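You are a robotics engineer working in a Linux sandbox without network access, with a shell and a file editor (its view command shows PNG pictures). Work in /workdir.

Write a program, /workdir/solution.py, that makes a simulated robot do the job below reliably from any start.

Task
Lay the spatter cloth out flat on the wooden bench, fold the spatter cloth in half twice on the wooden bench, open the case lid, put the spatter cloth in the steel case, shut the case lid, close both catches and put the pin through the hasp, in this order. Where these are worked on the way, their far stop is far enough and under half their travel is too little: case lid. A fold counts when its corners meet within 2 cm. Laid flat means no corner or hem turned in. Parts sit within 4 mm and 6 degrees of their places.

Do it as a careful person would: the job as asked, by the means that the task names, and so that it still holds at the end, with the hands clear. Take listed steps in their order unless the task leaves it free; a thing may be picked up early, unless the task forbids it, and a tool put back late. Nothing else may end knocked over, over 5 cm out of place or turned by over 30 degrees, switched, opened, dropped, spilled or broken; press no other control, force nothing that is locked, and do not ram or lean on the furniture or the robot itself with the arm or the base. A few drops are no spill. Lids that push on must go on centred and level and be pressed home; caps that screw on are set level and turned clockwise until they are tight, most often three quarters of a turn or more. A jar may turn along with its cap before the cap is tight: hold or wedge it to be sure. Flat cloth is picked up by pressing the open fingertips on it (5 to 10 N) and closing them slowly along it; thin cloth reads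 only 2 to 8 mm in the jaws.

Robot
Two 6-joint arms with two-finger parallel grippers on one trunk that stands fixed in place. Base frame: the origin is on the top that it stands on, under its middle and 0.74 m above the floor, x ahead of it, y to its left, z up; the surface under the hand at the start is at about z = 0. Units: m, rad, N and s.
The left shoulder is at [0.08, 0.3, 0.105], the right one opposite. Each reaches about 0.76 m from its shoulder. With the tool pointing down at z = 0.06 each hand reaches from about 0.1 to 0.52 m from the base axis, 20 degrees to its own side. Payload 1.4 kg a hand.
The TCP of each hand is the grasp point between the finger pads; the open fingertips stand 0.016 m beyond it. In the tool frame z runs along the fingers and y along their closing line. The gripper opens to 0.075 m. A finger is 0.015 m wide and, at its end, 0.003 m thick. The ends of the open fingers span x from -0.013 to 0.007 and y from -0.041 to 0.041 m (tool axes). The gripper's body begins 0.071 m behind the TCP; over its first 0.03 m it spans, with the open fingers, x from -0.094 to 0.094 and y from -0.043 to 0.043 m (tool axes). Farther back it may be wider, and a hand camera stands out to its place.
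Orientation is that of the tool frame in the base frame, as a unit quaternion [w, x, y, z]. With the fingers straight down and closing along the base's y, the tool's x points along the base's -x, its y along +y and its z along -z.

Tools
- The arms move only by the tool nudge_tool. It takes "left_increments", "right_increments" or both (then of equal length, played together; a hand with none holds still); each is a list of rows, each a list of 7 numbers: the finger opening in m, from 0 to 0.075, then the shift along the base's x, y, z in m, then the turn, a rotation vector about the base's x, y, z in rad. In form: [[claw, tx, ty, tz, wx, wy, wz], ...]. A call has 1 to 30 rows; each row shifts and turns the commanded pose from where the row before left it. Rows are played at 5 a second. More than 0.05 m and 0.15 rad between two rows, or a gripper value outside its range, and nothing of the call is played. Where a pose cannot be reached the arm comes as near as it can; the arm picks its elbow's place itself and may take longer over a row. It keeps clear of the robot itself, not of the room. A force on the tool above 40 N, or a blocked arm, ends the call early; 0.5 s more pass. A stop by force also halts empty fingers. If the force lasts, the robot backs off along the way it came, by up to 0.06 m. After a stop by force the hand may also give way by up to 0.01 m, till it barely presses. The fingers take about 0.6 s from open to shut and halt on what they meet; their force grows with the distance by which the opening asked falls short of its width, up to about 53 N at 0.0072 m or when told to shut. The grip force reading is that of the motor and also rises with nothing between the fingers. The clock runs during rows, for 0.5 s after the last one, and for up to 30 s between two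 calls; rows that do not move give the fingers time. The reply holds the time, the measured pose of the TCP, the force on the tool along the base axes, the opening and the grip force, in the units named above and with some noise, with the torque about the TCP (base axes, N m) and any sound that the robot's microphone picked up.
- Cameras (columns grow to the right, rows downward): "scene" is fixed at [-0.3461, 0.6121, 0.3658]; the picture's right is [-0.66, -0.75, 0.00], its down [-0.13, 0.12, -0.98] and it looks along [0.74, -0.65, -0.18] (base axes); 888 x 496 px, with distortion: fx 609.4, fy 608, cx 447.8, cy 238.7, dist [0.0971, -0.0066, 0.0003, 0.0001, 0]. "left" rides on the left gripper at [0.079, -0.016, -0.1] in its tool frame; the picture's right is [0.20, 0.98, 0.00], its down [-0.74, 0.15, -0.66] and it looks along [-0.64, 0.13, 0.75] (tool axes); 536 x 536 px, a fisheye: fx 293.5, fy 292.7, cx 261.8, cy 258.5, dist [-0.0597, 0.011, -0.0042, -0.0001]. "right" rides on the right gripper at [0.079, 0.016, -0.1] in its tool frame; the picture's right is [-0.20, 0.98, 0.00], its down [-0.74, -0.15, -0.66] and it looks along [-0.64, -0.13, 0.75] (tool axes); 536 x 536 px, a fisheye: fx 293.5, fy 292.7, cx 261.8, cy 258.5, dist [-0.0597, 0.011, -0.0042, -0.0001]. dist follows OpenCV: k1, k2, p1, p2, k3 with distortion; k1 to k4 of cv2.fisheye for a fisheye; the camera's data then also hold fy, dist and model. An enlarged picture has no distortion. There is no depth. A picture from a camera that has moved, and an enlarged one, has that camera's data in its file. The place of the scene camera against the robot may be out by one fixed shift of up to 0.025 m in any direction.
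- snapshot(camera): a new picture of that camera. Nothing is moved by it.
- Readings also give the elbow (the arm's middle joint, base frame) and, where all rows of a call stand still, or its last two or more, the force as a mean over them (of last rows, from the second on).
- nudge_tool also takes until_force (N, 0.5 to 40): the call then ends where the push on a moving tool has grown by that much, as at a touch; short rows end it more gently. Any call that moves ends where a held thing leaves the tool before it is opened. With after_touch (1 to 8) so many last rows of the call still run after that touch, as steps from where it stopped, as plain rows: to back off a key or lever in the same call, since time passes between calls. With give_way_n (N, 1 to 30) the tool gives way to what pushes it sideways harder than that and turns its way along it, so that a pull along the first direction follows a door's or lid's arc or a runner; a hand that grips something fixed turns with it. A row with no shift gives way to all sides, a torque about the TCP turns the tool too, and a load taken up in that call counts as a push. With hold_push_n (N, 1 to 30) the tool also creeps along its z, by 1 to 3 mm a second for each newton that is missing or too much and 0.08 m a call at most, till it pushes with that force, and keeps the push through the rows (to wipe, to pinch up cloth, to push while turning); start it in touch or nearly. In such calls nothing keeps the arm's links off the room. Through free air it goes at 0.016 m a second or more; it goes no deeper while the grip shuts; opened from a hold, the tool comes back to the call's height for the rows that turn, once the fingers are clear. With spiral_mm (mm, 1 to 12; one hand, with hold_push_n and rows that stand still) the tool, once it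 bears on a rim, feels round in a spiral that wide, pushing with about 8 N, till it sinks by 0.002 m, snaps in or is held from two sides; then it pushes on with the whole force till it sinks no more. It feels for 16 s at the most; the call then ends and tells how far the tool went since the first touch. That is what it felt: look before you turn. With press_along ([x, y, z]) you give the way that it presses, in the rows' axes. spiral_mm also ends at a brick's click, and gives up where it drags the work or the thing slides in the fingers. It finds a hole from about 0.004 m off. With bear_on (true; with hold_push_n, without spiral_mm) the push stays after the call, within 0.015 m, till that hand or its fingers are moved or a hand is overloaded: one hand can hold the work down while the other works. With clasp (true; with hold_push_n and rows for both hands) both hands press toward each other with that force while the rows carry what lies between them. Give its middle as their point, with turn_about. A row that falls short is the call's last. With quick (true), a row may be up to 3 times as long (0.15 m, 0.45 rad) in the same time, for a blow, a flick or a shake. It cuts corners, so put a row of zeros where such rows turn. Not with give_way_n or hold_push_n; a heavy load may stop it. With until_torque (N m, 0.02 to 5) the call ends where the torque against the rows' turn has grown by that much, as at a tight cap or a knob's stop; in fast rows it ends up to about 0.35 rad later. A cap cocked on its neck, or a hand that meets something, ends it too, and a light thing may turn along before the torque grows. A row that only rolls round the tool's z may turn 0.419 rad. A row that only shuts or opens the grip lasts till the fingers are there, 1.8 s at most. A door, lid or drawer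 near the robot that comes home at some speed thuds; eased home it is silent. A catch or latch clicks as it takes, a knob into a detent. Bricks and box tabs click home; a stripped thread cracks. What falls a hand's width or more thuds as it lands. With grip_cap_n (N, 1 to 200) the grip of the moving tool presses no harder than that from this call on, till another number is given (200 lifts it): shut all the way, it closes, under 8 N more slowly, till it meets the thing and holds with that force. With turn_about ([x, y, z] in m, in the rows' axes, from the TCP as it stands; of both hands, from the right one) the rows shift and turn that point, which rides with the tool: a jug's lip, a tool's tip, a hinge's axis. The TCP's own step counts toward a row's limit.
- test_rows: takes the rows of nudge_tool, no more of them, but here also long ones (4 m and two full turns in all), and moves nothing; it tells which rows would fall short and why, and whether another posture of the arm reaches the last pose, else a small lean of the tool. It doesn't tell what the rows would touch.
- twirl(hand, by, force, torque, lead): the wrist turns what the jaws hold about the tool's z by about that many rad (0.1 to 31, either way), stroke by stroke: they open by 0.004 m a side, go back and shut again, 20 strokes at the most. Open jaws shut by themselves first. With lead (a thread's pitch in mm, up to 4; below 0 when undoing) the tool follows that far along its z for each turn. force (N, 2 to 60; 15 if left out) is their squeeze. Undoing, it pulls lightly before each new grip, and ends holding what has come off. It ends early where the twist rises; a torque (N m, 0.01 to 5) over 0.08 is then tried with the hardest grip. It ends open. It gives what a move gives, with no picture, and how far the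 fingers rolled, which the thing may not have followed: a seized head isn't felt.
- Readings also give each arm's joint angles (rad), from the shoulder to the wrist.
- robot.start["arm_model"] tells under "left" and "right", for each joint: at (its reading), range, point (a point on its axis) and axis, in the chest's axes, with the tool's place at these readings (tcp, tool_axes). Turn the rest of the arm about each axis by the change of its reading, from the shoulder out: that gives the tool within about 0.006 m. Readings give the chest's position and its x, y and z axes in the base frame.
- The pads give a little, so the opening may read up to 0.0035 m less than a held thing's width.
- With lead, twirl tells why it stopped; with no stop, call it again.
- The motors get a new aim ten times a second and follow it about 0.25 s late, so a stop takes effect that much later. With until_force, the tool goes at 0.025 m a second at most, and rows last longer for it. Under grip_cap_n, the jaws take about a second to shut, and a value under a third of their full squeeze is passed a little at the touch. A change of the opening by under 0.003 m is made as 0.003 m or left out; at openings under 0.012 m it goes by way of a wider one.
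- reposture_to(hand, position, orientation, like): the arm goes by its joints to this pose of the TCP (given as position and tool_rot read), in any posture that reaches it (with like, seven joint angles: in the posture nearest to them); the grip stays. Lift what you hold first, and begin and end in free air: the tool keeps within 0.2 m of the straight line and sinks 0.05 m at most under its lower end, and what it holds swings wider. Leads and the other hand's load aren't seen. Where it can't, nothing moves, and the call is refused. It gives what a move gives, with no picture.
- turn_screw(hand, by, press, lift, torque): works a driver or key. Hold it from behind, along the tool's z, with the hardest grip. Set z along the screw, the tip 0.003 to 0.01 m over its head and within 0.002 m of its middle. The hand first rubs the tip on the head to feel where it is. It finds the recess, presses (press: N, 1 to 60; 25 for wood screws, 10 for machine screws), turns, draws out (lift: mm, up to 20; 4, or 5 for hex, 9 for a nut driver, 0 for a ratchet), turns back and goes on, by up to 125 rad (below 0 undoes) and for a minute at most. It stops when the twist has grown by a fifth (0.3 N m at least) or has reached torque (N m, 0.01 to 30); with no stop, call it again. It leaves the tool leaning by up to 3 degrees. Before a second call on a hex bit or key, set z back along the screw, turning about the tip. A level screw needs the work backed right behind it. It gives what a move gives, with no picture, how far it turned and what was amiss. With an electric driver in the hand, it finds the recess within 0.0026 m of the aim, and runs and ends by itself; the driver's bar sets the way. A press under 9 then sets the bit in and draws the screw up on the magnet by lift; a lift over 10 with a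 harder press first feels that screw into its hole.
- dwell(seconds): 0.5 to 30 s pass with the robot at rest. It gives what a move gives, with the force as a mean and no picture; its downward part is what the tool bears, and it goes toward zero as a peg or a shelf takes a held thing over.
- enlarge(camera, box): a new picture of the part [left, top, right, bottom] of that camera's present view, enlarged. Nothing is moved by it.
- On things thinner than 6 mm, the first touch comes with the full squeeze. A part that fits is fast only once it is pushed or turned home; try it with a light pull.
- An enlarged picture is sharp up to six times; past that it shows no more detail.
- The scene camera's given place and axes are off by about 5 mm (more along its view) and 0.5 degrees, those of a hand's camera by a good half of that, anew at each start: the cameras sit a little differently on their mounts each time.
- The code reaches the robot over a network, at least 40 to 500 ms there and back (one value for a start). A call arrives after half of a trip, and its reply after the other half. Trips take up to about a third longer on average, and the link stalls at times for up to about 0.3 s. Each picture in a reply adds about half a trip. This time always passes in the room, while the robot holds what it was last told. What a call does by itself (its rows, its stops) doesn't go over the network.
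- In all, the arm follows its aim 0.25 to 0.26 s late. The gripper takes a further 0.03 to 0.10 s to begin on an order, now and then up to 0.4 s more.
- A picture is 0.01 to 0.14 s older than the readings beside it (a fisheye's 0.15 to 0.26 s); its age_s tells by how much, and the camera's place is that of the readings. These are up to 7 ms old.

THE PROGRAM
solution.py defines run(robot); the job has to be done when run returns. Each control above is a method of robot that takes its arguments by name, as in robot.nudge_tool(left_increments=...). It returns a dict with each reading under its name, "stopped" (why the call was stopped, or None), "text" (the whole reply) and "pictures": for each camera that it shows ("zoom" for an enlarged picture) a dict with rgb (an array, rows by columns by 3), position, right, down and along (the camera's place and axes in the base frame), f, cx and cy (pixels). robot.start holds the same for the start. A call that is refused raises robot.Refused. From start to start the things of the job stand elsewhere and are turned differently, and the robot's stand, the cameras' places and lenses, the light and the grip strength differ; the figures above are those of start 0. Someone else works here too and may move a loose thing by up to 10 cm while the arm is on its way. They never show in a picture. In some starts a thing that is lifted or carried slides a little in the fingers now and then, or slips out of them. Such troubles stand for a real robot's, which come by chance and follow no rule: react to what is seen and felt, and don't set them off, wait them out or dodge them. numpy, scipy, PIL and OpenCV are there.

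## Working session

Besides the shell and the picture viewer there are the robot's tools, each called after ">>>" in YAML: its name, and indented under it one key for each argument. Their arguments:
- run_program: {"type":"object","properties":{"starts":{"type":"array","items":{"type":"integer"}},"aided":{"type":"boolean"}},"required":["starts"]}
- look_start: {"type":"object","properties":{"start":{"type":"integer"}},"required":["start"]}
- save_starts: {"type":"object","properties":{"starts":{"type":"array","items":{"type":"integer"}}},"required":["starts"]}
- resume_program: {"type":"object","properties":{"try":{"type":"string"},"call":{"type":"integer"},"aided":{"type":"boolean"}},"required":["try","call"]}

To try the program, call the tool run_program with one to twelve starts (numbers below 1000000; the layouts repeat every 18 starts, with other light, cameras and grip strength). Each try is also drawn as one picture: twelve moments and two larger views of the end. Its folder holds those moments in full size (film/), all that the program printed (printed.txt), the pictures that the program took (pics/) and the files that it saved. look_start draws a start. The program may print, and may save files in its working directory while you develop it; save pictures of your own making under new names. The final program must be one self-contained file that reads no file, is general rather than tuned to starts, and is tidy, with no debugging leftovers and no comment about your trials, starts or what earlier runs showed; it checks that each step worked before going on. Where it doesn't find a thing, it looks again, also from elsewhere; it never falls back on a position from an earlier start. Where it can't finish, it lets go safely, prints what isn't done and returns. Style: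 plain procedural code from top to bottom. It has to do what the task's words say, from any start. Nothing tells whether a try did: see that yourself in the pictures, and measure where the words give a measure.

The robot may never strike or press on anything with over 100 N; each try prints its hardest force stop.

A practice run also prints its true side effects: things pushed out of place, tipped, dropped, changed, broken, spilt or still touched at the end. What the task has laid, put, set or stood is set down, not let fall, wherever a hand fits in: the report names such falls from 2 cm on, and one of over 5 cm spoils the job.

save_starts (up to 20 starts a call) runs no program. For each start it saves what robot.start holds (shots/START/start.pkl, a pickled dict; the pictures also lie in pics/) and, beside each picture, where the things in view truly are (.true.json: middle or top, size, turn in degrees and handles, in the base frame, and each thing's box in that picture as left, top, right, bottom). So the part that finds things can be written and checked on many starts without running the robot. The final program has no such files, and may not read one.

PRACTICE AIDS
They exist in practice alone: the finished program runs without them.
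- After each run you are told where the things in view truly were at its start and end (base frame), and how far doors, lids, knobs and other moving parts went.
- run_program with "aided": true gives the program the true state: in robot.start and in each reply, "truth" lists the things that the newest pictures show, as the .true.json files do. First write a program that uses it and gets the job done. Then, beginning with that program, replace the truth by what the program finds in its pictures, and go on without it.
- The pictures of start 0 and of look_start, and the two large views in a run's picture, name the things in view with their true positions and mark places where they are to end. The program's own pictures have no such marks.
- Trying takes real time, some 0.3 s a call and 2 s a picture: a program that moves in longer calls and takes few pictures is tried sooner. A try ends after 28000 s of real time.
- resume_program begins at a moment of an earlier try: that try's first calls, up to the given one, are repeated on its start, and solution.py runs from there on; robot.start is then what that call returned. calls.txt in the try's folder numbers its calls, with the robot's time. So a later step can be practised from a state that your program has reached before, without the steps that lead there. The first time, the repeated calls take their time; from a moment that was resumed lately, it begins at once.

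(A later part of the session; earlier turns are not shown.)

```bash
cd /workdir; ls; ls src dev runs | head -100; wc -l src/*.py
```

```text
dev
pics
runs
shots
solution.py
src
start0
dev:
a.png
al.py
al2.py
b.png
ba.py
ba0.pkl
ba2.pkl
ba7.pkl
body.py
cal.pkl
cal2.pkl
e1.py
e2.py
e3.py
fake.py
fit.py
fit2.py
fit3.py
kin.py
lib0.py
lib1.py
lib2.py
m0.png
m2.png
mk.py
mk2.py
mont.py
savecal.py
sfm.py
sfm0.pkl
sfm2.pkl
sfm7.pkl
t1.py
t10.py
t2.py
t3.py
t4.py
t5.py
t6.py
t7.py
t8.py
t9.py
tie.py
tie0.pkl
tie2.pkl
tie7.pkl
vis0.py

runs:
002_start9
003_start0
004_start0
005_start0
005_start2
005_start7
007_start0
007_start2
007_start7
008_start0
008_start1
008_start10
008_start12
008_start13
008_start17
008_start2
008_start3
008_start4
008_start7
008_start8
008_start9
009_start0
009_start1
009_start2
009_start3
009_start8
009_start9
010_start1
010_start2
010_start3
010_start4
010_start8
011_start1
011_start3
011_start8
011_start9
012_start1
012_start17
012_start7
012_start9

src:
a_geom.py
b_calib.py
c_move.py
d_hold.py
dev.py
e_see.py
f_flat.py
x1.py
  168 src/a_geom.py
  113 src/b_calib.py
  300 src/c_move.py
  136 src/d_hold.py
   63 src/dev.py
  143 src/e_see.py
  139 src/f_flat.py
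    9 src/x1.py
   56 src/x2.py
   21 src/x3.py
   26 src/x4.py
   42 src/x5.py
 1216 total
```

```bash
cd /workdir; cat src/a_geom.py src/c_move.py
```

```text
"""Lay the spatter cloth flat, fold it twice, shut it in the steel case, close the catches and pin the hasp."""
from types import SimpleNamespace

import cv2
import numpy as np
from scipy.ndimage import map_coordinates
from scipy.optimize import least_squares
from scipy.spatial.transform import Rotation

# ---------------------------------------------------------------- the arms

SIDE = {"left": 1.0, "right": -1.0}
OTHER = {"left": "right", "right": "left"}
JOINT_LOW = np.array([-2.5, -1.536, 0.4, -1.536, -1.536, -2.059])
JOINT_HIGH = np.array([2.5, 2.059, 3.054, 1.536, 1.536, 2.059])
DOWN = np.diag([-1.0, 1.0, -1.0])
UP = np.array([0.0, 0.0, 1.0])
TIP = np.array([0.003, 0.0, 0.016])  # between the fingertips, in tool axes
OPEN = 0.075

S = SimpleNamespace()  # what the program knows of the robot and the bench


class Failed(Exception):
    """A step could not be done."""


def unit(v):
    v = np.asarray(v, float)
    return v / (np.linalg.norm(v, axis=-1, keepdims=True) + 1e-12)


def size(v):
    return np.linalg.norm(v, axis=-1)


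def turn(axis, angle):
    """Rotation matrices about the x, y or z axis (0, 1, 2)."""
    angle = np.asarray(angle, float)
    i, j = (axis + 1) % 3, (axis + 2) % 3
    R = np.zeros(angle.shape + (3, 3))
    R[..., axis, axis] = 1
    R[..., i, i] = R[..., j, j] = np.cos(angle)
    R[..., j, i] = np.sin(angle)
    R[..., i, j] = -np.sin(angle)
    return R


def spin(vector):
    return Rotation.from_rotvec(vector).as_matrix()


def arm_base(hand):
    return np.array([0.06, 0.3 * SIDE[hand], 0.105])


def links(hand, q):
    """Origin and axes of the upper arm, the forearm, the wrist and the tool at joint angles q."""
    q = np.moveaxis(np.asarray(q, float), -1, 0)
    post = turn(2, q[0])
    upper = post @ turn(1, q[1])
    fore = upper @ turn(1, q[2])
    wrist = fore @ turn(1, q[3])
    tool = wrist @ turn(0, q[4]) @ turn(2, q[5])
    shoulder = arm_base(hand) + post @ [0.02, 0, 0]
    elbow = shoulder + upper @ [0, 0, 0.264]
    swivel = elbow + fore @ [-0.06, 0, 0.245] + wrist @ [0, 0, 0.074]
    return (shoulder, upper), (elbow, fore), (swivel, wrist), (swivel + tool @ [0.044, 0, 0.1663], tool)


def forward(hand, q):
    return links(hand, q)[3]


def inverse(hand, p, R):
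    """Joint angles for TCP poses; NaN where the arm is too short."""
    w = p - R @ [0.044, 0, 0.1663] - arm_base(hand)
    post = np.arctan2(w[..., 1], w[..., 0])
    M = turn(2, -post) @ R
    pitch = (np.arctan2(M[..., 0, 2], M[..., 2, 2]) + 1) % (2 * np.pi) - 1
    out = size(w[..., :2]) - 0.02 - 0.074 * np.sin(pitch)
    up = w[..., 2] - 0.074 * np.cos(pitch)
    a, b = 0.264, np.hypot(0.06, 0.245)
    cosine = (out ** 2 + up ** 2 - a ** 2 - b ** 2) / (2 * a * b)
    bend = np.arccos(np.where(abs(cosine) > 1, np.nan, cosine))
    lift = np.arctan2(out, up) - np.arctan2(b * np.sin(bend), a + b * np.cos(bend))
    elbow = bend + np.arctan2(0.06, 0.245)
    swing = -np.arcsin(np.clip(M[..., 1, 2], -1, 1))
    return np.stack([post, lift, elbow, pitch - lift - elbow, swing, np.arctan2(M[..., 1, 0], M[..., 1, 1])], -1)


def joint_room(q):
    """How far the tightest joint is from its limit, or the wrist from over the base; negative out of reach."""
    pitch = np.cumsum(q[..., 1:4], -1)
    out = 0.02 + np.sin(pitch) @ [0.264, 0.245, 0.074] - 0.06 * np.cos(pitch[..., 1])
    return np.nan_to_num(np.minimum(np.minimum(q - JOINT_LOW, JOINT_HIGH - q).min(-1), 4 * (out - 0.05)), nan=-1.0)


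def read_joints(reply, hand):
    j, s = reply[hand + "_joint angles"], -SIDE[hand]
    return np.array([s * j[0], j[1], j[3], j[4], s * (j[5] - np.pi / 2), s * j[6]])


def true_tool(hand, q, errors):
    """The true TCP pose at readings q. errors: joint offsets, base shift, camera shift and turn, base tilt."""
    p, R = forward(hand, q + errors[:6])
    tilt = spin([*errors[15:], 0])
    return (p - arm_base(hand)) @ tilt.T + arm_base(hand) + errors[6:9], tilt @ R


def readings_for(hand, p, R):
    """The joint readings at which the TCP truly has this pose."""
    errors = S.errors[hand]
    tilt = spin([*errors[15:], 0])
    return inverse(hand, (p - arm_base(hand) - errors[6:9]) @ tilt + arm_base(hand), tilt.T @ R) - errors[:6]


def true_camera(hand, q, errors):
    p, R = true_tool(hand, q, errors)
    s = SIDE[hand]
    along, right = unit([-0.643, 0.133 * s, 0.754]), unit([0.203 * s, 0.979, 0])
    down = unit(np.cross(along, right))
    mount = np.column_stack([np.cross(down, along), down, along])
    return p + R @ ([0.079, -0.0163 * s, -0.1002] + errors[9:12]), R @ spin(errors[12:15]) @ mount


# ---------------------------------------------------------------- the cameras

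def to_pixels(view, X):
    """Pixels of points given in the camera's own axes."""
    r = np.hypot(X[..., 0], X[..., 1]) + 1e-12
    if view.get("model") == "fisheye":
        t = np.arctan2(r, X[..., 2])
        scale = t * np.polyval([*view["dist"][3::-1], 1], t * t) / r
    else:
        scale = 1 / np.maximum(X[..., 2], 1e-6)
    return X[..., :2] * scale[..., None] * [view["f"], view.get("fy", view["f"])] + [view["cx"], view["cy"]]


def to_rays(view, pixels):
    """Directions of pixels in the camera's own axes."""
    xy = (np.asarray(pixels, float) - [view["cx"], view["cy"]]) / [view["f"], view.get("fy", view["f"])]
    t = r = size(xy)[..., None]
    if view.get("model") == "fisheye":
        for _ in range(8):
            t = np.minimum(r / np.polyval([*view["dist"][3::-1], 1], t * t), 1.5)
    else:
        t = np.arctan(r)
    return np.concatenate([unit(xy) * np.sin(t), np.cos(t)], -1)


def project(view, points):
    return to_pixels(view, (np.asarray(points, float) - view["eye"]) @ view["axes"])


def rays(view, pixels):
    return to_rays(view, pixels) @ view["axes"].T


def on_plane(view, pixels, z):
    d = rays(view, pixels)
    return view["eye"] + d * ((z - view["eye"][2]) / np.minimum(d[..., 2:], -1e-6))


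def sample(view, image, points):
    """The values of an image of this view at a grid of points in the room."""
    uv = project(view, points).astype(np.float32)
    return cv2.remap(image.astype(np.float32), uv[..., 0], uv[..., 1], cv2.INTER_LINEAR)


# ---------------------------------------------------------------- keeping clear

def in_room(x, y, z=0.0):
    """A point given in the case's frame: x along the hinge, y from the catches to the hinge."""
    return np.stack(np.broadcast_arrays(x, y, z), -1) @ turn(2, S.case[2]).T + [S.case[0], S.case[1], 0]


def in_case(points):
    return (np.asarray(points, float) - [S.case[0], S.case[1], 0]) @ turn(2, S.case[2])


def body(hand, q, grip):
    """Centres and radii of spheres that cover the arm. The fingers come first and the upper arm last."""
    half = grip / 2
    finger = ((0.002, 0.002, 0.012, 0.004), (-0.002, 0.003, 0, 0.008), (-0.008, 0.004, -0.015, 0.012),
              (-0.012, 0.007, -0.035, 0.016), (-0.006, 0.012, -0.058, 0.015), (-0.04, 0.008, -0.052, 0.02),
              (-0.08, 0.012, -0.06, 0.014))
    gripper = [[x, side * (half + y), z, r] for x, y, z, r in finger for side in (1, -1)]
    gripper += [[x, y, -0.083, 0.017] for x in (-0.078, -0.044, -0.012) for y in (-0.03, 0.03)]
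    gripper += [[-0.07, 0, -0.105, 0.03], [-0.044, 0, -0.115, 0.034], [-0.044, 0, -0.15, 0.034],
                [0.03, -0.008 * SIDE[hand], -0.11, 0.01], [0.085, -0.016 * SIDE[hand], -0.104, 0.02]]
    parts = ([[0, 0, z, 0.038] for z in (0, 0.07, 0.14, 0.2)],
             [[0, 0, 0, 0.05]] + [[-0.06, 0, z, 0.035] for z in (0.05, 0.11, 0.17)],
             [[-0.07, 0, 0, 0.044], [-0.03, 0, -0.04, 0.035], [0, 0, -0.074, 0.045]], gripper)
    centres = [origin[..., None, :] + np.array(part)[:, :3] @ np.swapaxes(R, -1, -2)
               for (origin, R), part in zip(links(hand, q + S.errors[hand][:6]), parts)]
    radii = np.concatenate([np.array(part)[:, 3] for part in parts[::-1]])
    return np.concatenate(centres[::-1], -2) + S.errors[hand][6:9], radii


def box_distance(points, low, high):
    gap = np.maximum(np.array(low) - points, points - np.array(high))
    return size(np.maximum(gap, 0)) + np.minimum(gap.max(-1), 0)


def clearance(hand, q, grip=OPEN, floor=0.0, case=True, other=True):
    """The arm's least distance from the room. The bench counts as `floor` high, and not for the fingers at 0."""
    centres, radii = body(hand, q, grip)
    centres, radii = centres[..., :-4, :], radii[:-4]
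    local = in_case(centres)
    bench = centres[..., 2] - floor
    if floor == 0:
        bench[..., :8] = 1
    gaps = [bench, 0.866 * (S.far - local[..., 0]) + 0.5 * local[..., 2],
            box_distance(local, [-1, -2, -1], [1, S.side, 0.045]), box_distance(local, [-1, 0.2, -1], [1, 2, 0.075]),
            size(centres[..., :2]) - np.where(centres[..., 2] < 0.12, 0.055, 0.03),
            size(centres - arm_base(hand) + [0, 0, 0.05]) - 0.06]
    if case:
        gaps += [box_distance(local, [-0.14, -0.115, -1], [0.112, 0.12, 0.056]),
                 box_distance(local, [-0.088, -0.172, -1], [0.088, -0.1, 0.042]),
                 box_distance(local, [-0.088, -0.14, -1], [0.088, -0.1, 0.06]),
                 box_distance(local, [-0.052, -0.072, -1], [0.052, -0.058, 0.088])]
        if S.lid_open:
            gaps.append(box_distance(local, [-0.112, 0.11, -1], [0.112, 0.19, 0.29]))
    if other:
        theirs, their_radii = body(OTHER[hand], joints(OTHER[hand]), OPEN)
        squares = (centres ** 2).sum(-1)[..., None] - 2 * centres @ theirs.T + (theirs ** 2).sum(-1)
        gaps.append((np.sqrt(abs(squares)) - their_radii).min(-1) - 0.015)
    return np.nan_to_num((np.min(gaps, 0) - radii).min(-1), nan=-1.0)


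# ---------------------------------------------------------------- moving

def joints(hand):
    return read_joints(S.reply, hand)


def tip_pose(hand):
    p, R = true_tool(hand, joints(hand), S.errors[hand])
    return p + R @ TIP, R


def joints_at(hand, tip, R):
    return readings_for(hand, tip - R @ TIP, R)


def width(hand):
    return S.reply[hand + "_grip_width"]


def angle_between(A, B):
    return np.arccos(np.clip(((A * B).sum((-1, -2)) - 1) / 2, -1, 1))


def hand_axes(yaw, lean=0.0):
    """Fingers down and closing across the heading `yaw`, their tips leaning forward along it."""
    return turn(2, yaw) @ turn(1, -np.asarray(lean)) @ DOWN


def play(rows, **options):
    """Send rows to the hands. Returns why they were stopped, if they were."""
    for first in range(0, max(map(len, rows.values())), 30):
        part = {hand: np.array(r[first:first + 30], float) for hand, r in rows.items()}
        S.reply = S.robot.nudge_tool(**{hand + "_increments": r.tolist() for hand, r in part.items()}, **options)
        S.grip.update({hand: r[-1, 0] for hand, r in part.items()})
        if S.reply["stopped"]:
            return S.reply["stopped"]
    return None


def follow(paths, step=0.035, grip=None, **options):
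    """Run the hands together along finely spaced paths of joint readings, at most `step` a row."""
    poses = {hand: forward(hand, path) for hand, path in paths.items()}
    if any(np.isnan(p).any() for p, _ in poses.values()):
        raise Failed("a place is out of reach")
    effort = np.max([np.maximum(size(np.diff(p, axis=0)) / step, angle_between(R[1:], R[:-1]) / 0.135)
                     for p, R in poses.values()], 0)
    effort = np.r_[0, np.cumsum(effort + 1e-6)]
    marks = np.linspace(0, effort[-1], int(effort[-1]) + 2)
    rows = {}
    for hand, path in paths.items():
        p, R = forward(hand, np.stack([np.interp(marks, effort, joint) for joint in np.transpose(path)], -1))
        turns = Rotation.from_matrix(R[1:] @ R[:-1].transpose(0, 2, 1)).as_rotvec()
        rows[hand] = np.c_[np.full(len(turns), S.grip[hand] if grip is None else grip), np.diff(p, axis=0), turns]
    return play(rows, **options)


def through(waypoints, pieces=12):
    """A finely spaced path through joint waypoints."""
    return np.concatenate([np.linspace(a, b, pieces, axis=-2) for a, b in zip(waypoints, waypoints[1:])], -2)


def line(hand, tip, R=None):
    """The joint path on which the fingertips go straight to a place."""
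    start, R0 = tip_pose(hand)
    share = np.linspace(0, 1, 25)[:, None]
    turning = np.zeros(3) if R is None else Rotation.from_matrix(R @ R0.T).as_rotvec()
    return joints_at(hand, start + share * (tip - start), spin(share * turning) @ R0)


def go(hand, tip, R=None, **options):
    return follow({hand: line(hand, tip, R)}, **options)


def shift(hands, by, step=0.03, **options):
    """Move the hands by a vector without turning them."""
    count = int(size(np.array(by, float)) / step) + 1
    return play({hand: [[S.grip[hand], *np.divide(by, count), 0, 0, 0]] * count for hand in hands}, **options)


def settle(aims, within=0.0012):
    """Take out what the soft joints leave between the fingertips and their aims."""
    for _ in range(4):
        misses = {hand: aim - tip_pose(hand)[0] for hand, aim in aims.items()}
        rows = {hand: [[S.grip[hand], *miss * min(1, 0.03 / size(miss)), 0, 0, 0]]
                for hand, miss in misses.items() if size(miss) > within}
        if not rows or play(rows):
            return


def fingers(hands, openings, **options):
    return play({hand: [[opening, 0, 0, 0, 0, 0, 0] for opening in openings] for hand in hands}, **options)


def travel(hand, goal, grip=None, floor=None):
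    """Take the arm through free air to the joint readings `goal`, round what is in the way."""
    start, floor = joints(hand), S.pile if floor is None else floor
    spread = np.linspace(0, 0.7, 240)[:, None] * [1, 1, 1, 1, 0.5, 0.3]
    vias = np.clip((start + goal) / 2 + spread * S.random.normal(size=spread.shape), JOINT_LOW + 0.06, JOINT_HIGH - 0.06)
    paths = through([start + 0 * vias, vias, goal + 0 * vias], 9)
    tight = np.maximum(0.03 - clearance(hand, paths, floor=floor), 0) + 0.3 * np.maximum(0.05 - joint_room(paths), 0)
    via = vias[np.argmin(size(vias - start) + size(vias - goal) + 1000 * (tight ** 2).sum(1) + 10 * tight.sum(1))]
    if follow({hand: through([start, via, goal], 20)}, step=0.045, grip=grip):
        raise Failed(f"the {hand} arm met something on its way")


def park(hand):
    """Fold the arm back over its own base."""
    travel(hand, np.array([0.1 * SIDE[hand], -0.5, 1.95, 1.2, 0, 0]), grip=OPEN)


# ---------------------------------------------------------------- looking

def arms_in_sight(hand, q):
    """The spheres that can hide something from this hand's camera: its own arm above the wrist, and the other arm."""
    (own, own_radii), (theirs, their_radii) = body(hand, q, OPEN), body(OTHER[hand], joints(OTHER[hand]), OPEN)
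    fixed = np.r_[theirs, [arm_base(h) - 0.05 * UP for h in SIDE]]
    fixed = np.broadcast_to(fixed, own.shape[:-2] + fixed.shape)
    return np.concatenate([own[..., -8:, :], fixed], -2), np.r_[own_radii[-8:], their_radii, 0.05, 0.05] + 0.008


def look(hand, box=None):
    """A picture from a hand's camera, with the camera's true place."""
    if box is None:
        view = S.robot.snapshot(camera=hand)["pictures"][hand]
    else:
        view = S.robot.enlarge(camera=hand, box=[int(b) for b in box])["pictures"]["zoom"]
    view = dict(view, hand=hand, q=joints(hand), grip=width(hand), arms=arms_in_sight(hand, joints(hand)))
    view["eye"], view["axes"] = true_camera(hand, view["q"], S.errors[hand])
    keep_view(view)  # dev
    return view


def viewpoints(hand, target, near, far, count=6000):
    """Reachable joint readings from which the camera sees the target above the fingers."""
    slant, bearing, roll, distance = S.random.uniform([0, 0, 0, near], [1, 2 * np.pi, 2 * np.pi, far], (count, 4)).T
    camera = turn(2, bearing) @ turn(1, np.pi - slant) @ turn(2, roll)
    eye = target - camera[..., 2] * distance[:, None]
    eye0, axes0 = true_camera(hand, joints(hand), S.errors[hand])
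    p0, R0 = true_tool(hand, joints(hand), S.errors[hand])
    R = camera @ turn(0, -0.48) @ axes0.T @ R0
    q = readings_for(hand, eye + R @ (R0.T @ (p0 - eye0)), R)
    good = joint_room(q) > 0.1
    good[good] = clearance(hand, q[good], floor=S.pile) > 0.025
    return q[good]


def behind_arms(eye, directions, centres, radii):
    centres = centres - eye[..., None, :]
    grazing = np.sqrt(np.maximum((centres ** 2).sum(-1) - radii ** 2, 0))
    return (directions @ np.swapaxes(centres, -1, -2) > grazing[..., None, :]).any(-1)


def shows(hand, q, spots):
    """Which spots the camera has in clear sight at joint readings q, and the way from it to each."""
    eye, axes = true_camera(hand, q, S.errors[hand])
    lens = S.robot.start["pictures"][hand]
    ways = spots - eye[..., None, :]
    u, v = np.moveaxis(to_pixels(lens, ways @ axes) - [lens["cx"], lens["cy"]], -1, 0)
    clear = (np.hypot(u, v) < 245) & (v < 0.6 * np.maximum(0, abs(u) - 100) - 55)
    return clear & ~behind_arms(eye, unit(ways), *arms_in_sight(hand, q)), ways


def look_over(hand, spots, views=(), distance=0.35):
    """Take the picture that adds most to what the views so far show of these spots."""
    spots = np.reshape(spots, (-1, 3))
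    q = viewpoints(hand, spots.mean(0), 0.6 * distance, 1.5 * distance)
    if len(q) == 0:
        raise Failed("there is no view of a place")
    clear, ways = shows(hand, q, spots)
    worth = clear * unit(ways)[..., 2] ** 2 * np.minimum(distance / size(ways), 1)
    for view in views:
        seen, old_ways = shows(view["hand"], view["q"], spots)
        worth *= np.where(seen, 0.4 * np.minimum(size(unit(ways) - unit(old_ways)) / 0.45, 1), 1)
    travel(hand, q[np.argmax(worth.sum(1) / (1 + 0.04 * size(q - joints(hand))))], grip=OPEN)
    return look(hand)


def square(middle, side, count=5):
    """A level grid of spots about a point."""
    steps = np.linspace(-side / 2, side / 2, count)
    return middle + np.array([[x, y, 0] for x in steps for y in steps])


def rough_case(view):
    """The place (x, y, yaw) of the shut case, if this view shows most of it."""
    mask = case_mask(view)
    if mask is None:
        return None
    points = on_plane(view, outline(mask), CASE_TOP)[:, :2]
    middle, sides, angle = cv2.minAreaRect(points.astype(np.float32) * 1000)
    if min(sides) < 150 or max(sides) > 330:
        return None
    yaws = np.radians(angle) + np.arange(4) * np.pi / 2
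    lid = np.stack(np.meshgrid(np.linspace(-0.05, 0.05, 20), np.linspace(-0.09, -0.04, 20), [0.075]), -1)[:, :, 0]
    dark = view["rgb"][..., 1] < 0.6 * np.median(view["rgb"][mask][:, 1])
    handle = [sample(view, dark, lid @ turn(2, yaw).T + np.r_[middle, 0] / 1000).mean() + np.cos(yaw) for yaw in yaws]
    return np.r_[np.array(middle) / 1000, (yaws[np.argmax(handle)] + np.pi) % (2 * np.pi) - np.pi]


def find_case():
    """Find the case, and from views all round it what the readings of each arm are out by."""
    rest = {hand: joints(hand) for hand in SIDE}
    for hand in SIDE:
        shift([hand], [-0.08, 0, 0.02])
        park(hand)
    for hand, y in (("left", 0.1), ("right", -0.1), ("left", 0.3), ("right", -0.3)):
        case = rough_case(look_over(hand, square([0.35, y, 0], 0.3)))
        if case is not None:
            break
        park(hand)
    else:
        raise Failed("the case was not found")
    S.case, views = case, []
    for _ in range(2):
        for hand in ("left", "right"):
            park(OTHER[hand])
            q = viewpoints(hand, in_room(0, 0, CASE_TOP), 0.2, 0.45, 12000)
            chosen = [q[0]]
            while len(chosen) < 10:
                chosen.append(q[np.argmax(size((q[:, None] - chosen) * [2, 1.5, 1.5, 1.5, 1, 0.7]).min(1))])
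            while chosen:
                travel(hand, chosen.pop(np.argmin(size(chosen - joints(hand)))))
                views.append(look(hand))
        S.case, S.errors, left_over = fit_errors(views, S.case, rest)
        note("case", S.case, "left over", np.percentile(left_over, [50, 80, 100]) * 293, len(left_over))  # dev
        if np.percentile(left_over, 80) < 0.008:
            return
    raise Failed("the views of the case do not agree")


def begin(robot):
    S.robot, S.reply = robot, robot.start
    S.grip = {hand: OPEN for hand in SIDE}
    S.errors = {hand: 0 * ERROR_SPREAD for hand in SIDE}
    S.random = np.random.default_rng(0)
    S.case, S.lid_open = np.array([0.36, 0.1, 0.0]), False
    S.far, S.side, S.pile, S.held = 0.115, -0.5, 0.09, {}
```

```bash
cd /workdir; cat src/d_hold.py src/e_see.py
```

```text
# ---------------------------------------------------------------- taking and carrying

HOVER = 0.06


def heading(v):
    return np.arctan2(v[..., 1], v[..., 0])


def level(angle):
    """The level unit vector with this heading."""
    return np.stack([np.cos(angle), np.sin(angle), 0 * angle], -1)


def wrap(angle, period=2 * np.pi):
    return (angle + period / 2) % period - period / 2


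def strain(hand, q, grip, want=0.015, **room):
    """A cost that is nil where the arm has room in its joints and round it, and passes 1 where it has too little."""
    return (np.maximum(0.16 - joint_room(q), 0) / 0.09) ** 4 + (
        np.maximum(want - clearance(hand, q, grip, **room), 0) / (want - 0.004)) ** 4


def stance(hand, point, closing, grip, later=None, **room):
    """The best tool axes with both fingertips level at a point, closing along the heading `closing`, and their cost.

    later: a place and a turn about the vertical for which the wrist has to have room too."""
    yaw, lean = (a.ravel() for a in np.meshgrid(closing + np.radians(np.arange(0, 360, 5)), np.arange(-0.7, 0.8, 0.05)))
    R = hand_axes(yaw, lean)
    cost = lean ** 2 + 8 * wrap(yaw + np.pi / 2 - closing, np.pi) ** 2
    R, yaw, cost = R[cost < 4], yaw[cost < 4], cost[cost < 4]
    for rise in (0, HOVER):
        q = joints_at(hand, point + rise * UP, R)
        cost = cost + strain(hand, q, grip, **room) + 0.015 * np.nan_to_num((q[:, 4:] ** 2).sum(1))
    if later is not None:
        roll = wrap(yaw - heading(point - arm_base(hand))) + later[1] - wrap(
            heading(later[0] - arm_base(hand)) - heading(point - arm_base(hand)))
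        cost = cost + 2 * np.maximum(abs(roll) - 1.9, 0) ** 2
    return R[np.argmin(cost)], cost.min()


def hover(hand, point, R, opening):
    travel(hand, joints_at(hand, point + HOVER * UP, R), grip=opening)


def pinch(hand, point, R, push=7):
    """From above it, press the open fingertips on the cloth and close them along it. True if cloth is then held."""
    go(hand, point + 0.012 * UP, R, step=0.02)
    settle({hand: point + 0.009 * UP}, 0.002)
    shift([hand], -0.012 * UP)
    fingers([hand], [S.grip[hand]] * 3, hold_push_n=push, press_along=[0, 0, -1])
    look(hand)  # dev
    for _ in range(3):
        steps = [*np.arange(width(hand) - 0.004, 0.002, -0.004), 0, 0]
        if not fingers([hand], steps, hold_push_n=push, press_along=[0, 0, -1]):
            break
    S.held[hand] = R
    ease(hand, 0.015)
    look(hand)  # dev
    note("pinched", hand, width(hand))  # dev
    return holds(hand)


def holds(hand):
    return width(hand) > 0.00025


def ease(hand, height=0.012):
    """Take the push off the bench."""
    aim = tip_pose(hand)[0] * [1, 1, 0] + height * UP
    shift([hand], (0.012 + height) * UP)
    settle({hand: aim}, 0.006)


def plan_carry(hand, route, turned, lean):
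    """Joint readings that take the fingertips along a route, the jaws kept square to the cloth as the arm allows."""
    start, R = tip_pose(hand)
    points = through([start, *route], 6)
    path = [joints(hand)]
    for share, point in zip(np.linspace(0, 1, len(points))[1:], points[1:]):
        wish = turn(2, turned * share) @ S.held[hand]
        hem = unit(np.cross(wish[:, 1], UP))
        wish = spin(np.cross(-UP, lean) * share) @ wish
        for spread in (0.3, 0.1, 0.03):
            tries = spin(np.linspace(0, spread, 120)[:, None] * S.random.normal(size=(120, 3))) @ R
            q = joints_at(hand, point, tries)
            cost = 0.6 * angle_between(tries, wish) ** 2 + 2 * (tries[..., 1] @ hem) ** 2 + 2 * size(q - path[-1]) ** 2
            best = np.argmin(np.nan_to_num(cost + strain(hand, q, 0, 0.02, other=False), nan=1e9))
            R = tries[best]
        path.append(q[best])


def carry(routes, turned=None, lean=(0, 0, 0), step=0.02, **options):
    """Take the hands along their routes, turning about the vertical and tipping the fingers toward `lean`."""
    turned = turned or dict.fromkeys(routes, 0.0)
    paths = {hand: plan_carry(hand, route, turned[hand], lean) for hand, route in routes.items()}
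    for hand, path in paths.items():  # dev
        note("carry", hand, "room", joint_room(path).min(), "clear", clearance(hand, path, 0, other=False).min(), "jump", abs(np.diff(path, axis=0)).max(), "z", forward(hand, path[-1])[1][:, 2], "y", forward(hand, path[-1])[1][:, 1])  # dev
    for hand in routes:
        S.held[hand] = turn(2, turned[hand]) @ S.held[hand]
    return follow({hand: through(path, 4) for hand, path in paths.items()}, step, **options)


def between_hands():
    return tip_pose("right")[0] - tip_pose("left")[0]


def abreast(middle, span, way=-np.pi / 2):
    """Places for the two hands about a point of the case's frame, the right one toward the heading `way`."""
    return {hand: in_room(*(middle - SIDE[hand] * level(way) * span / 2)) for hand in SIDE}


def carry_both(stations, **options):
    return carry({hand: [station[hand] for station in stations] for hand in SIDE}, **options)


def stretch(most):
    """Move the hands apart till the cloth between them is taut. Returns how far apart they then are."""
    way = unit(between_hands())
    while size(between_hands()) < most:
        stopped = play({hand: [[0, *(-0.004 * SIDE[hand] * way), 0, 0, 0], [0] * 7, [0] * 7] for hand in SIDE})
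        pull = np.subtract(S.reply["left_force"], S.reply["right_force"]) @ way / 2
        note("span", size(between_hands()), "pull", pull)  # dev
        if stopped or pull > 3:
            break
    return size(between_hands())


def let_go(hands, opening=0.04):
    """Open the fingers where they are and lift them clear."""
    fingers(hands, [0.012, opening / 2, opening, opening])
    carry({hand: [tip_pose(hand)[0] + 0.07 * UP] for hand in hands})


# ---------------------------------------------------------------- seeing the cloth

CLOTH = 0.30  # its side
CELL = 0.001
MAP_X, MAP_Y = np.arange(-0.40, 0.25, CELL), np.arange(-0.70, 0.0, CELL)  # in the case's frame


def tints(view):
    """How much redder than green, and how much greener than blue, each pixel is; and the same for the wood."""
    rgb = np.log(cv2.GaussianBlur(view["rgb"].astype(np.float32), (0, 0), 0.8) + 3)
    red, yellow = rgb[..., 0] - rgb[..., 1], rgb[..., 1] - rgb[..., 2]
    wood = (red > 0.08) & (red < 0.33) & (yellow > 0.2) & (yellow < 0.55)
    usual = (np.median(red[wood]), np.median(yellow[wood])) if wood.sum() > 3000 else (0.2, 0.35)
    return red - usual[0], yellow - usual[1]


def orangeness(view):
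    """About 1 on the cloth and 0 on the wood."""
    red, yellow = tints(view)
    return np.where(red > yellow + 0.4, 0, (red - 0.4 * yellow) / 0.21)


def unhidden(view):
    """The pixels that are inside the lens's circle and not behind the fingers or an arm."""
    mask = np.zeros(view["rgb"].shape[:2], np.uint8)
    cv2.circle(mask, (int(view["cx"]), int(view["cy"])), 272, 1, -1)
    mask[:3] = mask[:, :3] = mask[:, -3:] = mask[355:] = 0
    p, R = true_tool(view["hand"], view["q"], S.errors[view["hand"]])
    finger = np.array([[0.009, -0.002, 0.019], [0.009, 0.006, 0.019], [0.009, 0.03, -0.054], [0.009, 0.03, -0.07],
                       [-0.05, -0.002, -0.06], [-0.013, -0.002, 0.016]]) + [0, view["grip"] / 2, 0]
    for side in (1, -1):
        cv2.fillPoly(mask, [project(view, p + (finger * [1, side, 1]) @ R.T).round().astype(np.int32)], 0)
    small = rays(view, np.mgrid[0:mask.shape[0]:4, 0:mask.shape[1]:4][::-1].transpose(1, 2, 0) + 1.5)
    hidden = behind_arms(view["eye"], small.reshape(-1, 3), *view["arms"]).reshape(small.shape[:2])
    return mask * ~cv2.resize(hidden.astype(np.uint8), mask.shape[::-1], interpolation=cv2.INTER_NEAREST).astype(bool)


def map_points(z=0.001):
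    return in_room(MAP_X[:, None], MAP_Y, z)


def from_map(pixels, z=0.001):
    return in_room(MAP_X[0] + CELL * pixels[..., 1], MAP_Y[0] + CELL * pixels[..., 0], z)


def cloth_map(views, z=0.001):
    """The bench cells that the cloth covers in every view that shows them."""
    points = map_points(z)
    seen = [sample(view, unhidden(view), points) > 0.99 for view in views]
    orange = np.min([np.where(s, sample(view, orangeness(view), points), 9) for view, s in zip(views, seen)], 0)
    seen = np.any(seen, 0)
    mask = cv2.morphologyEx((seen & (orange > 0.5)).astype(np.uint8), cv2.MORPH_CLOSE, np.ones((5, 5)))
    parts = blobs(mask, 3000)
    return cv2.drawContours(0 * mask, [outline(parts[0])], -1, 1, -1) if parts else None


def corners_of(mask):
    """The sharp, square corners of an outline, each with its two straight edges and how far these run."""
    line = from_map(outline(mask).astype(float))
    run = np.r_[0, np.cumsum(size(np.diff(line[::5], axis=0)))]
    line = np.stack([np.interp(np.arange(0, run[-1], CELL), np.interp(np.arange(len(line)) / 5, np.arange(len(run)), run), c)
                     for c in line.T], -1)
    ahead, behind = unit(np.roll(line, -18, 0) - line), unit(np.roll(line, 18, 0) - line)
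    sharp = np.where(np.cross(ahead, behind)[:, 2] > 0, (ahead * behind).sum(1), -1)
    found = []
    for k in np.nonzero((sharp > -0.55) & (sharp >= np.max([np.roll(sharp, s) for s in range(-14, 15)], 0)))[0]:
        edges = []
        for way in (1, -1):
            side = line[(k + way * np.arange(4, 330)) % len(line)]
            for count in (22, 30, 45, 70, 100, 130, 160, 190, 210, 230, 250, 270, 290):
                middle = side[:count].mean(0)
                along = np.linalg.svd(side[:count] - middle, full_matrices=False)[2][0]
                bow = size(np.cross(side[:count] - middle, along)).max()
                if count > 22 and bow > 0.0015 + 0.015 * count * CELL:
                    break
                if count <= 45:
                    edge = dict(middle=middle, along=along * np.sign(along @ (middle - line[k])), bow=bow)
                edge["run"] = (count + 4) * CELL
            edges.append(edge)
        a, b = edges
        skew = np.arcsin(np.clip(a["along"] @ b["along"], -1, 1))
        if abs(skew) < 0.6:
            gone = np.linalg.lstsq(np.c_[a["along"], -b["along"]], b["middle"] - a["middle"], rcond=None)[0][0]
            point = a["middle"] + gone * a["along"]
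            doubt = abs(skew) / 0.2 + size(line - point).min() / 0.004 + (a["bow"] + b["bow"]) / 0.004
            found.append(dict(point=point, edges=edges, inward=unit(a["along"] + b["along"]), doubt=doubt))
    return found


def roughness(view, points):
    """How strongly the cloth's shading breaks at a grid of points 1 mm apart: hems and creases stand out."""
    shade = np.log(sample(view, view["rgb"].sum(-1, dtype=np.float32), points) + 10)
    return abs(cv2.GaussianBlur(shade, (0, 0), 1.2) - cv2.GaussianBlur(shade, (0, 0), 3))


def corners_in(view):
    """The corners that one view shows clear of anything that hides the cloth, with how rough each is."""
    mask, found = cloth_map([view]), []
    for corner in [] if mask is None else corners_of(mask):
        a, b = (edge["along"] for edge in corner["edges"])
        steps = np.arange(-0.006, 0.06, CELL)
        patch = corner["point"] + steps[:, None, None] * a + steps[:, None] * b
        seen = sample(view, unhidden(view), patch) > 0.99
        if seen[:25, :25].all():
            inner = roughness(view, patch[10:, 10:])[3:-10, 3:-10][seen[13:-10, 13:-10]]
            found.append(dict(corner, rough=np.percentile(inner, 97)))
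    return found


def sure_corners(views):
    """The corners on which views from different sides agree, and which so lie on the bench; the surest first."""
    sightings = sorted((c for view in views for c in corners_in(view)), key=lambda c: c["doubt"])
    sure = []
    while sightings:
        first = sightings[0]
        alike = [size(c["point"] - first["point"]) < 0.01 and c["inward"] @ first["inward"] > 0.9 for c in sightings]
        group = [c for c, same in zip(sightings, alike) if same]
        sightings = [c for c, same in zip(sightings, alike) if not same]
        if len(group) > 1:
            points, rough = np.array([c["point"] for c in group]), min(c["rough"] for c in group)
            doubt = np.mean([c["doubt"] for c in group]) + size(points.std(0)) / 0.003 + min(rough / 0.06, 1.5)
            sure.append(dict(first, point=points.mean(0), rough=rough, doubt=doubt))
    return sorted(sure, key=lambda c: c["doubt"])


def survey(middle):
    """Views of the cloth, sought first about `middle`, that show all its rim twice; and its outline."""
    views, spots = [], square(middle, 0.36)
    for _ in range(5):
        views.append(look_over("right", spots, views))
        mask = cloth_map(views)
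        if mask is None:
            spots = square(middle, 0.5, 7)
            continue
        rim = outline(cv2.dilate(mask, np.ones((15, 15))))
        spots = from_map(rim[::len(rim) // 36])
        if (np.sum([shows("right", view["q"], spots)[0] for view in views], 0) >= 2).all():
            break
    if mask is None:
        raise Failed("the cloth was not found")
    return views, mask
```

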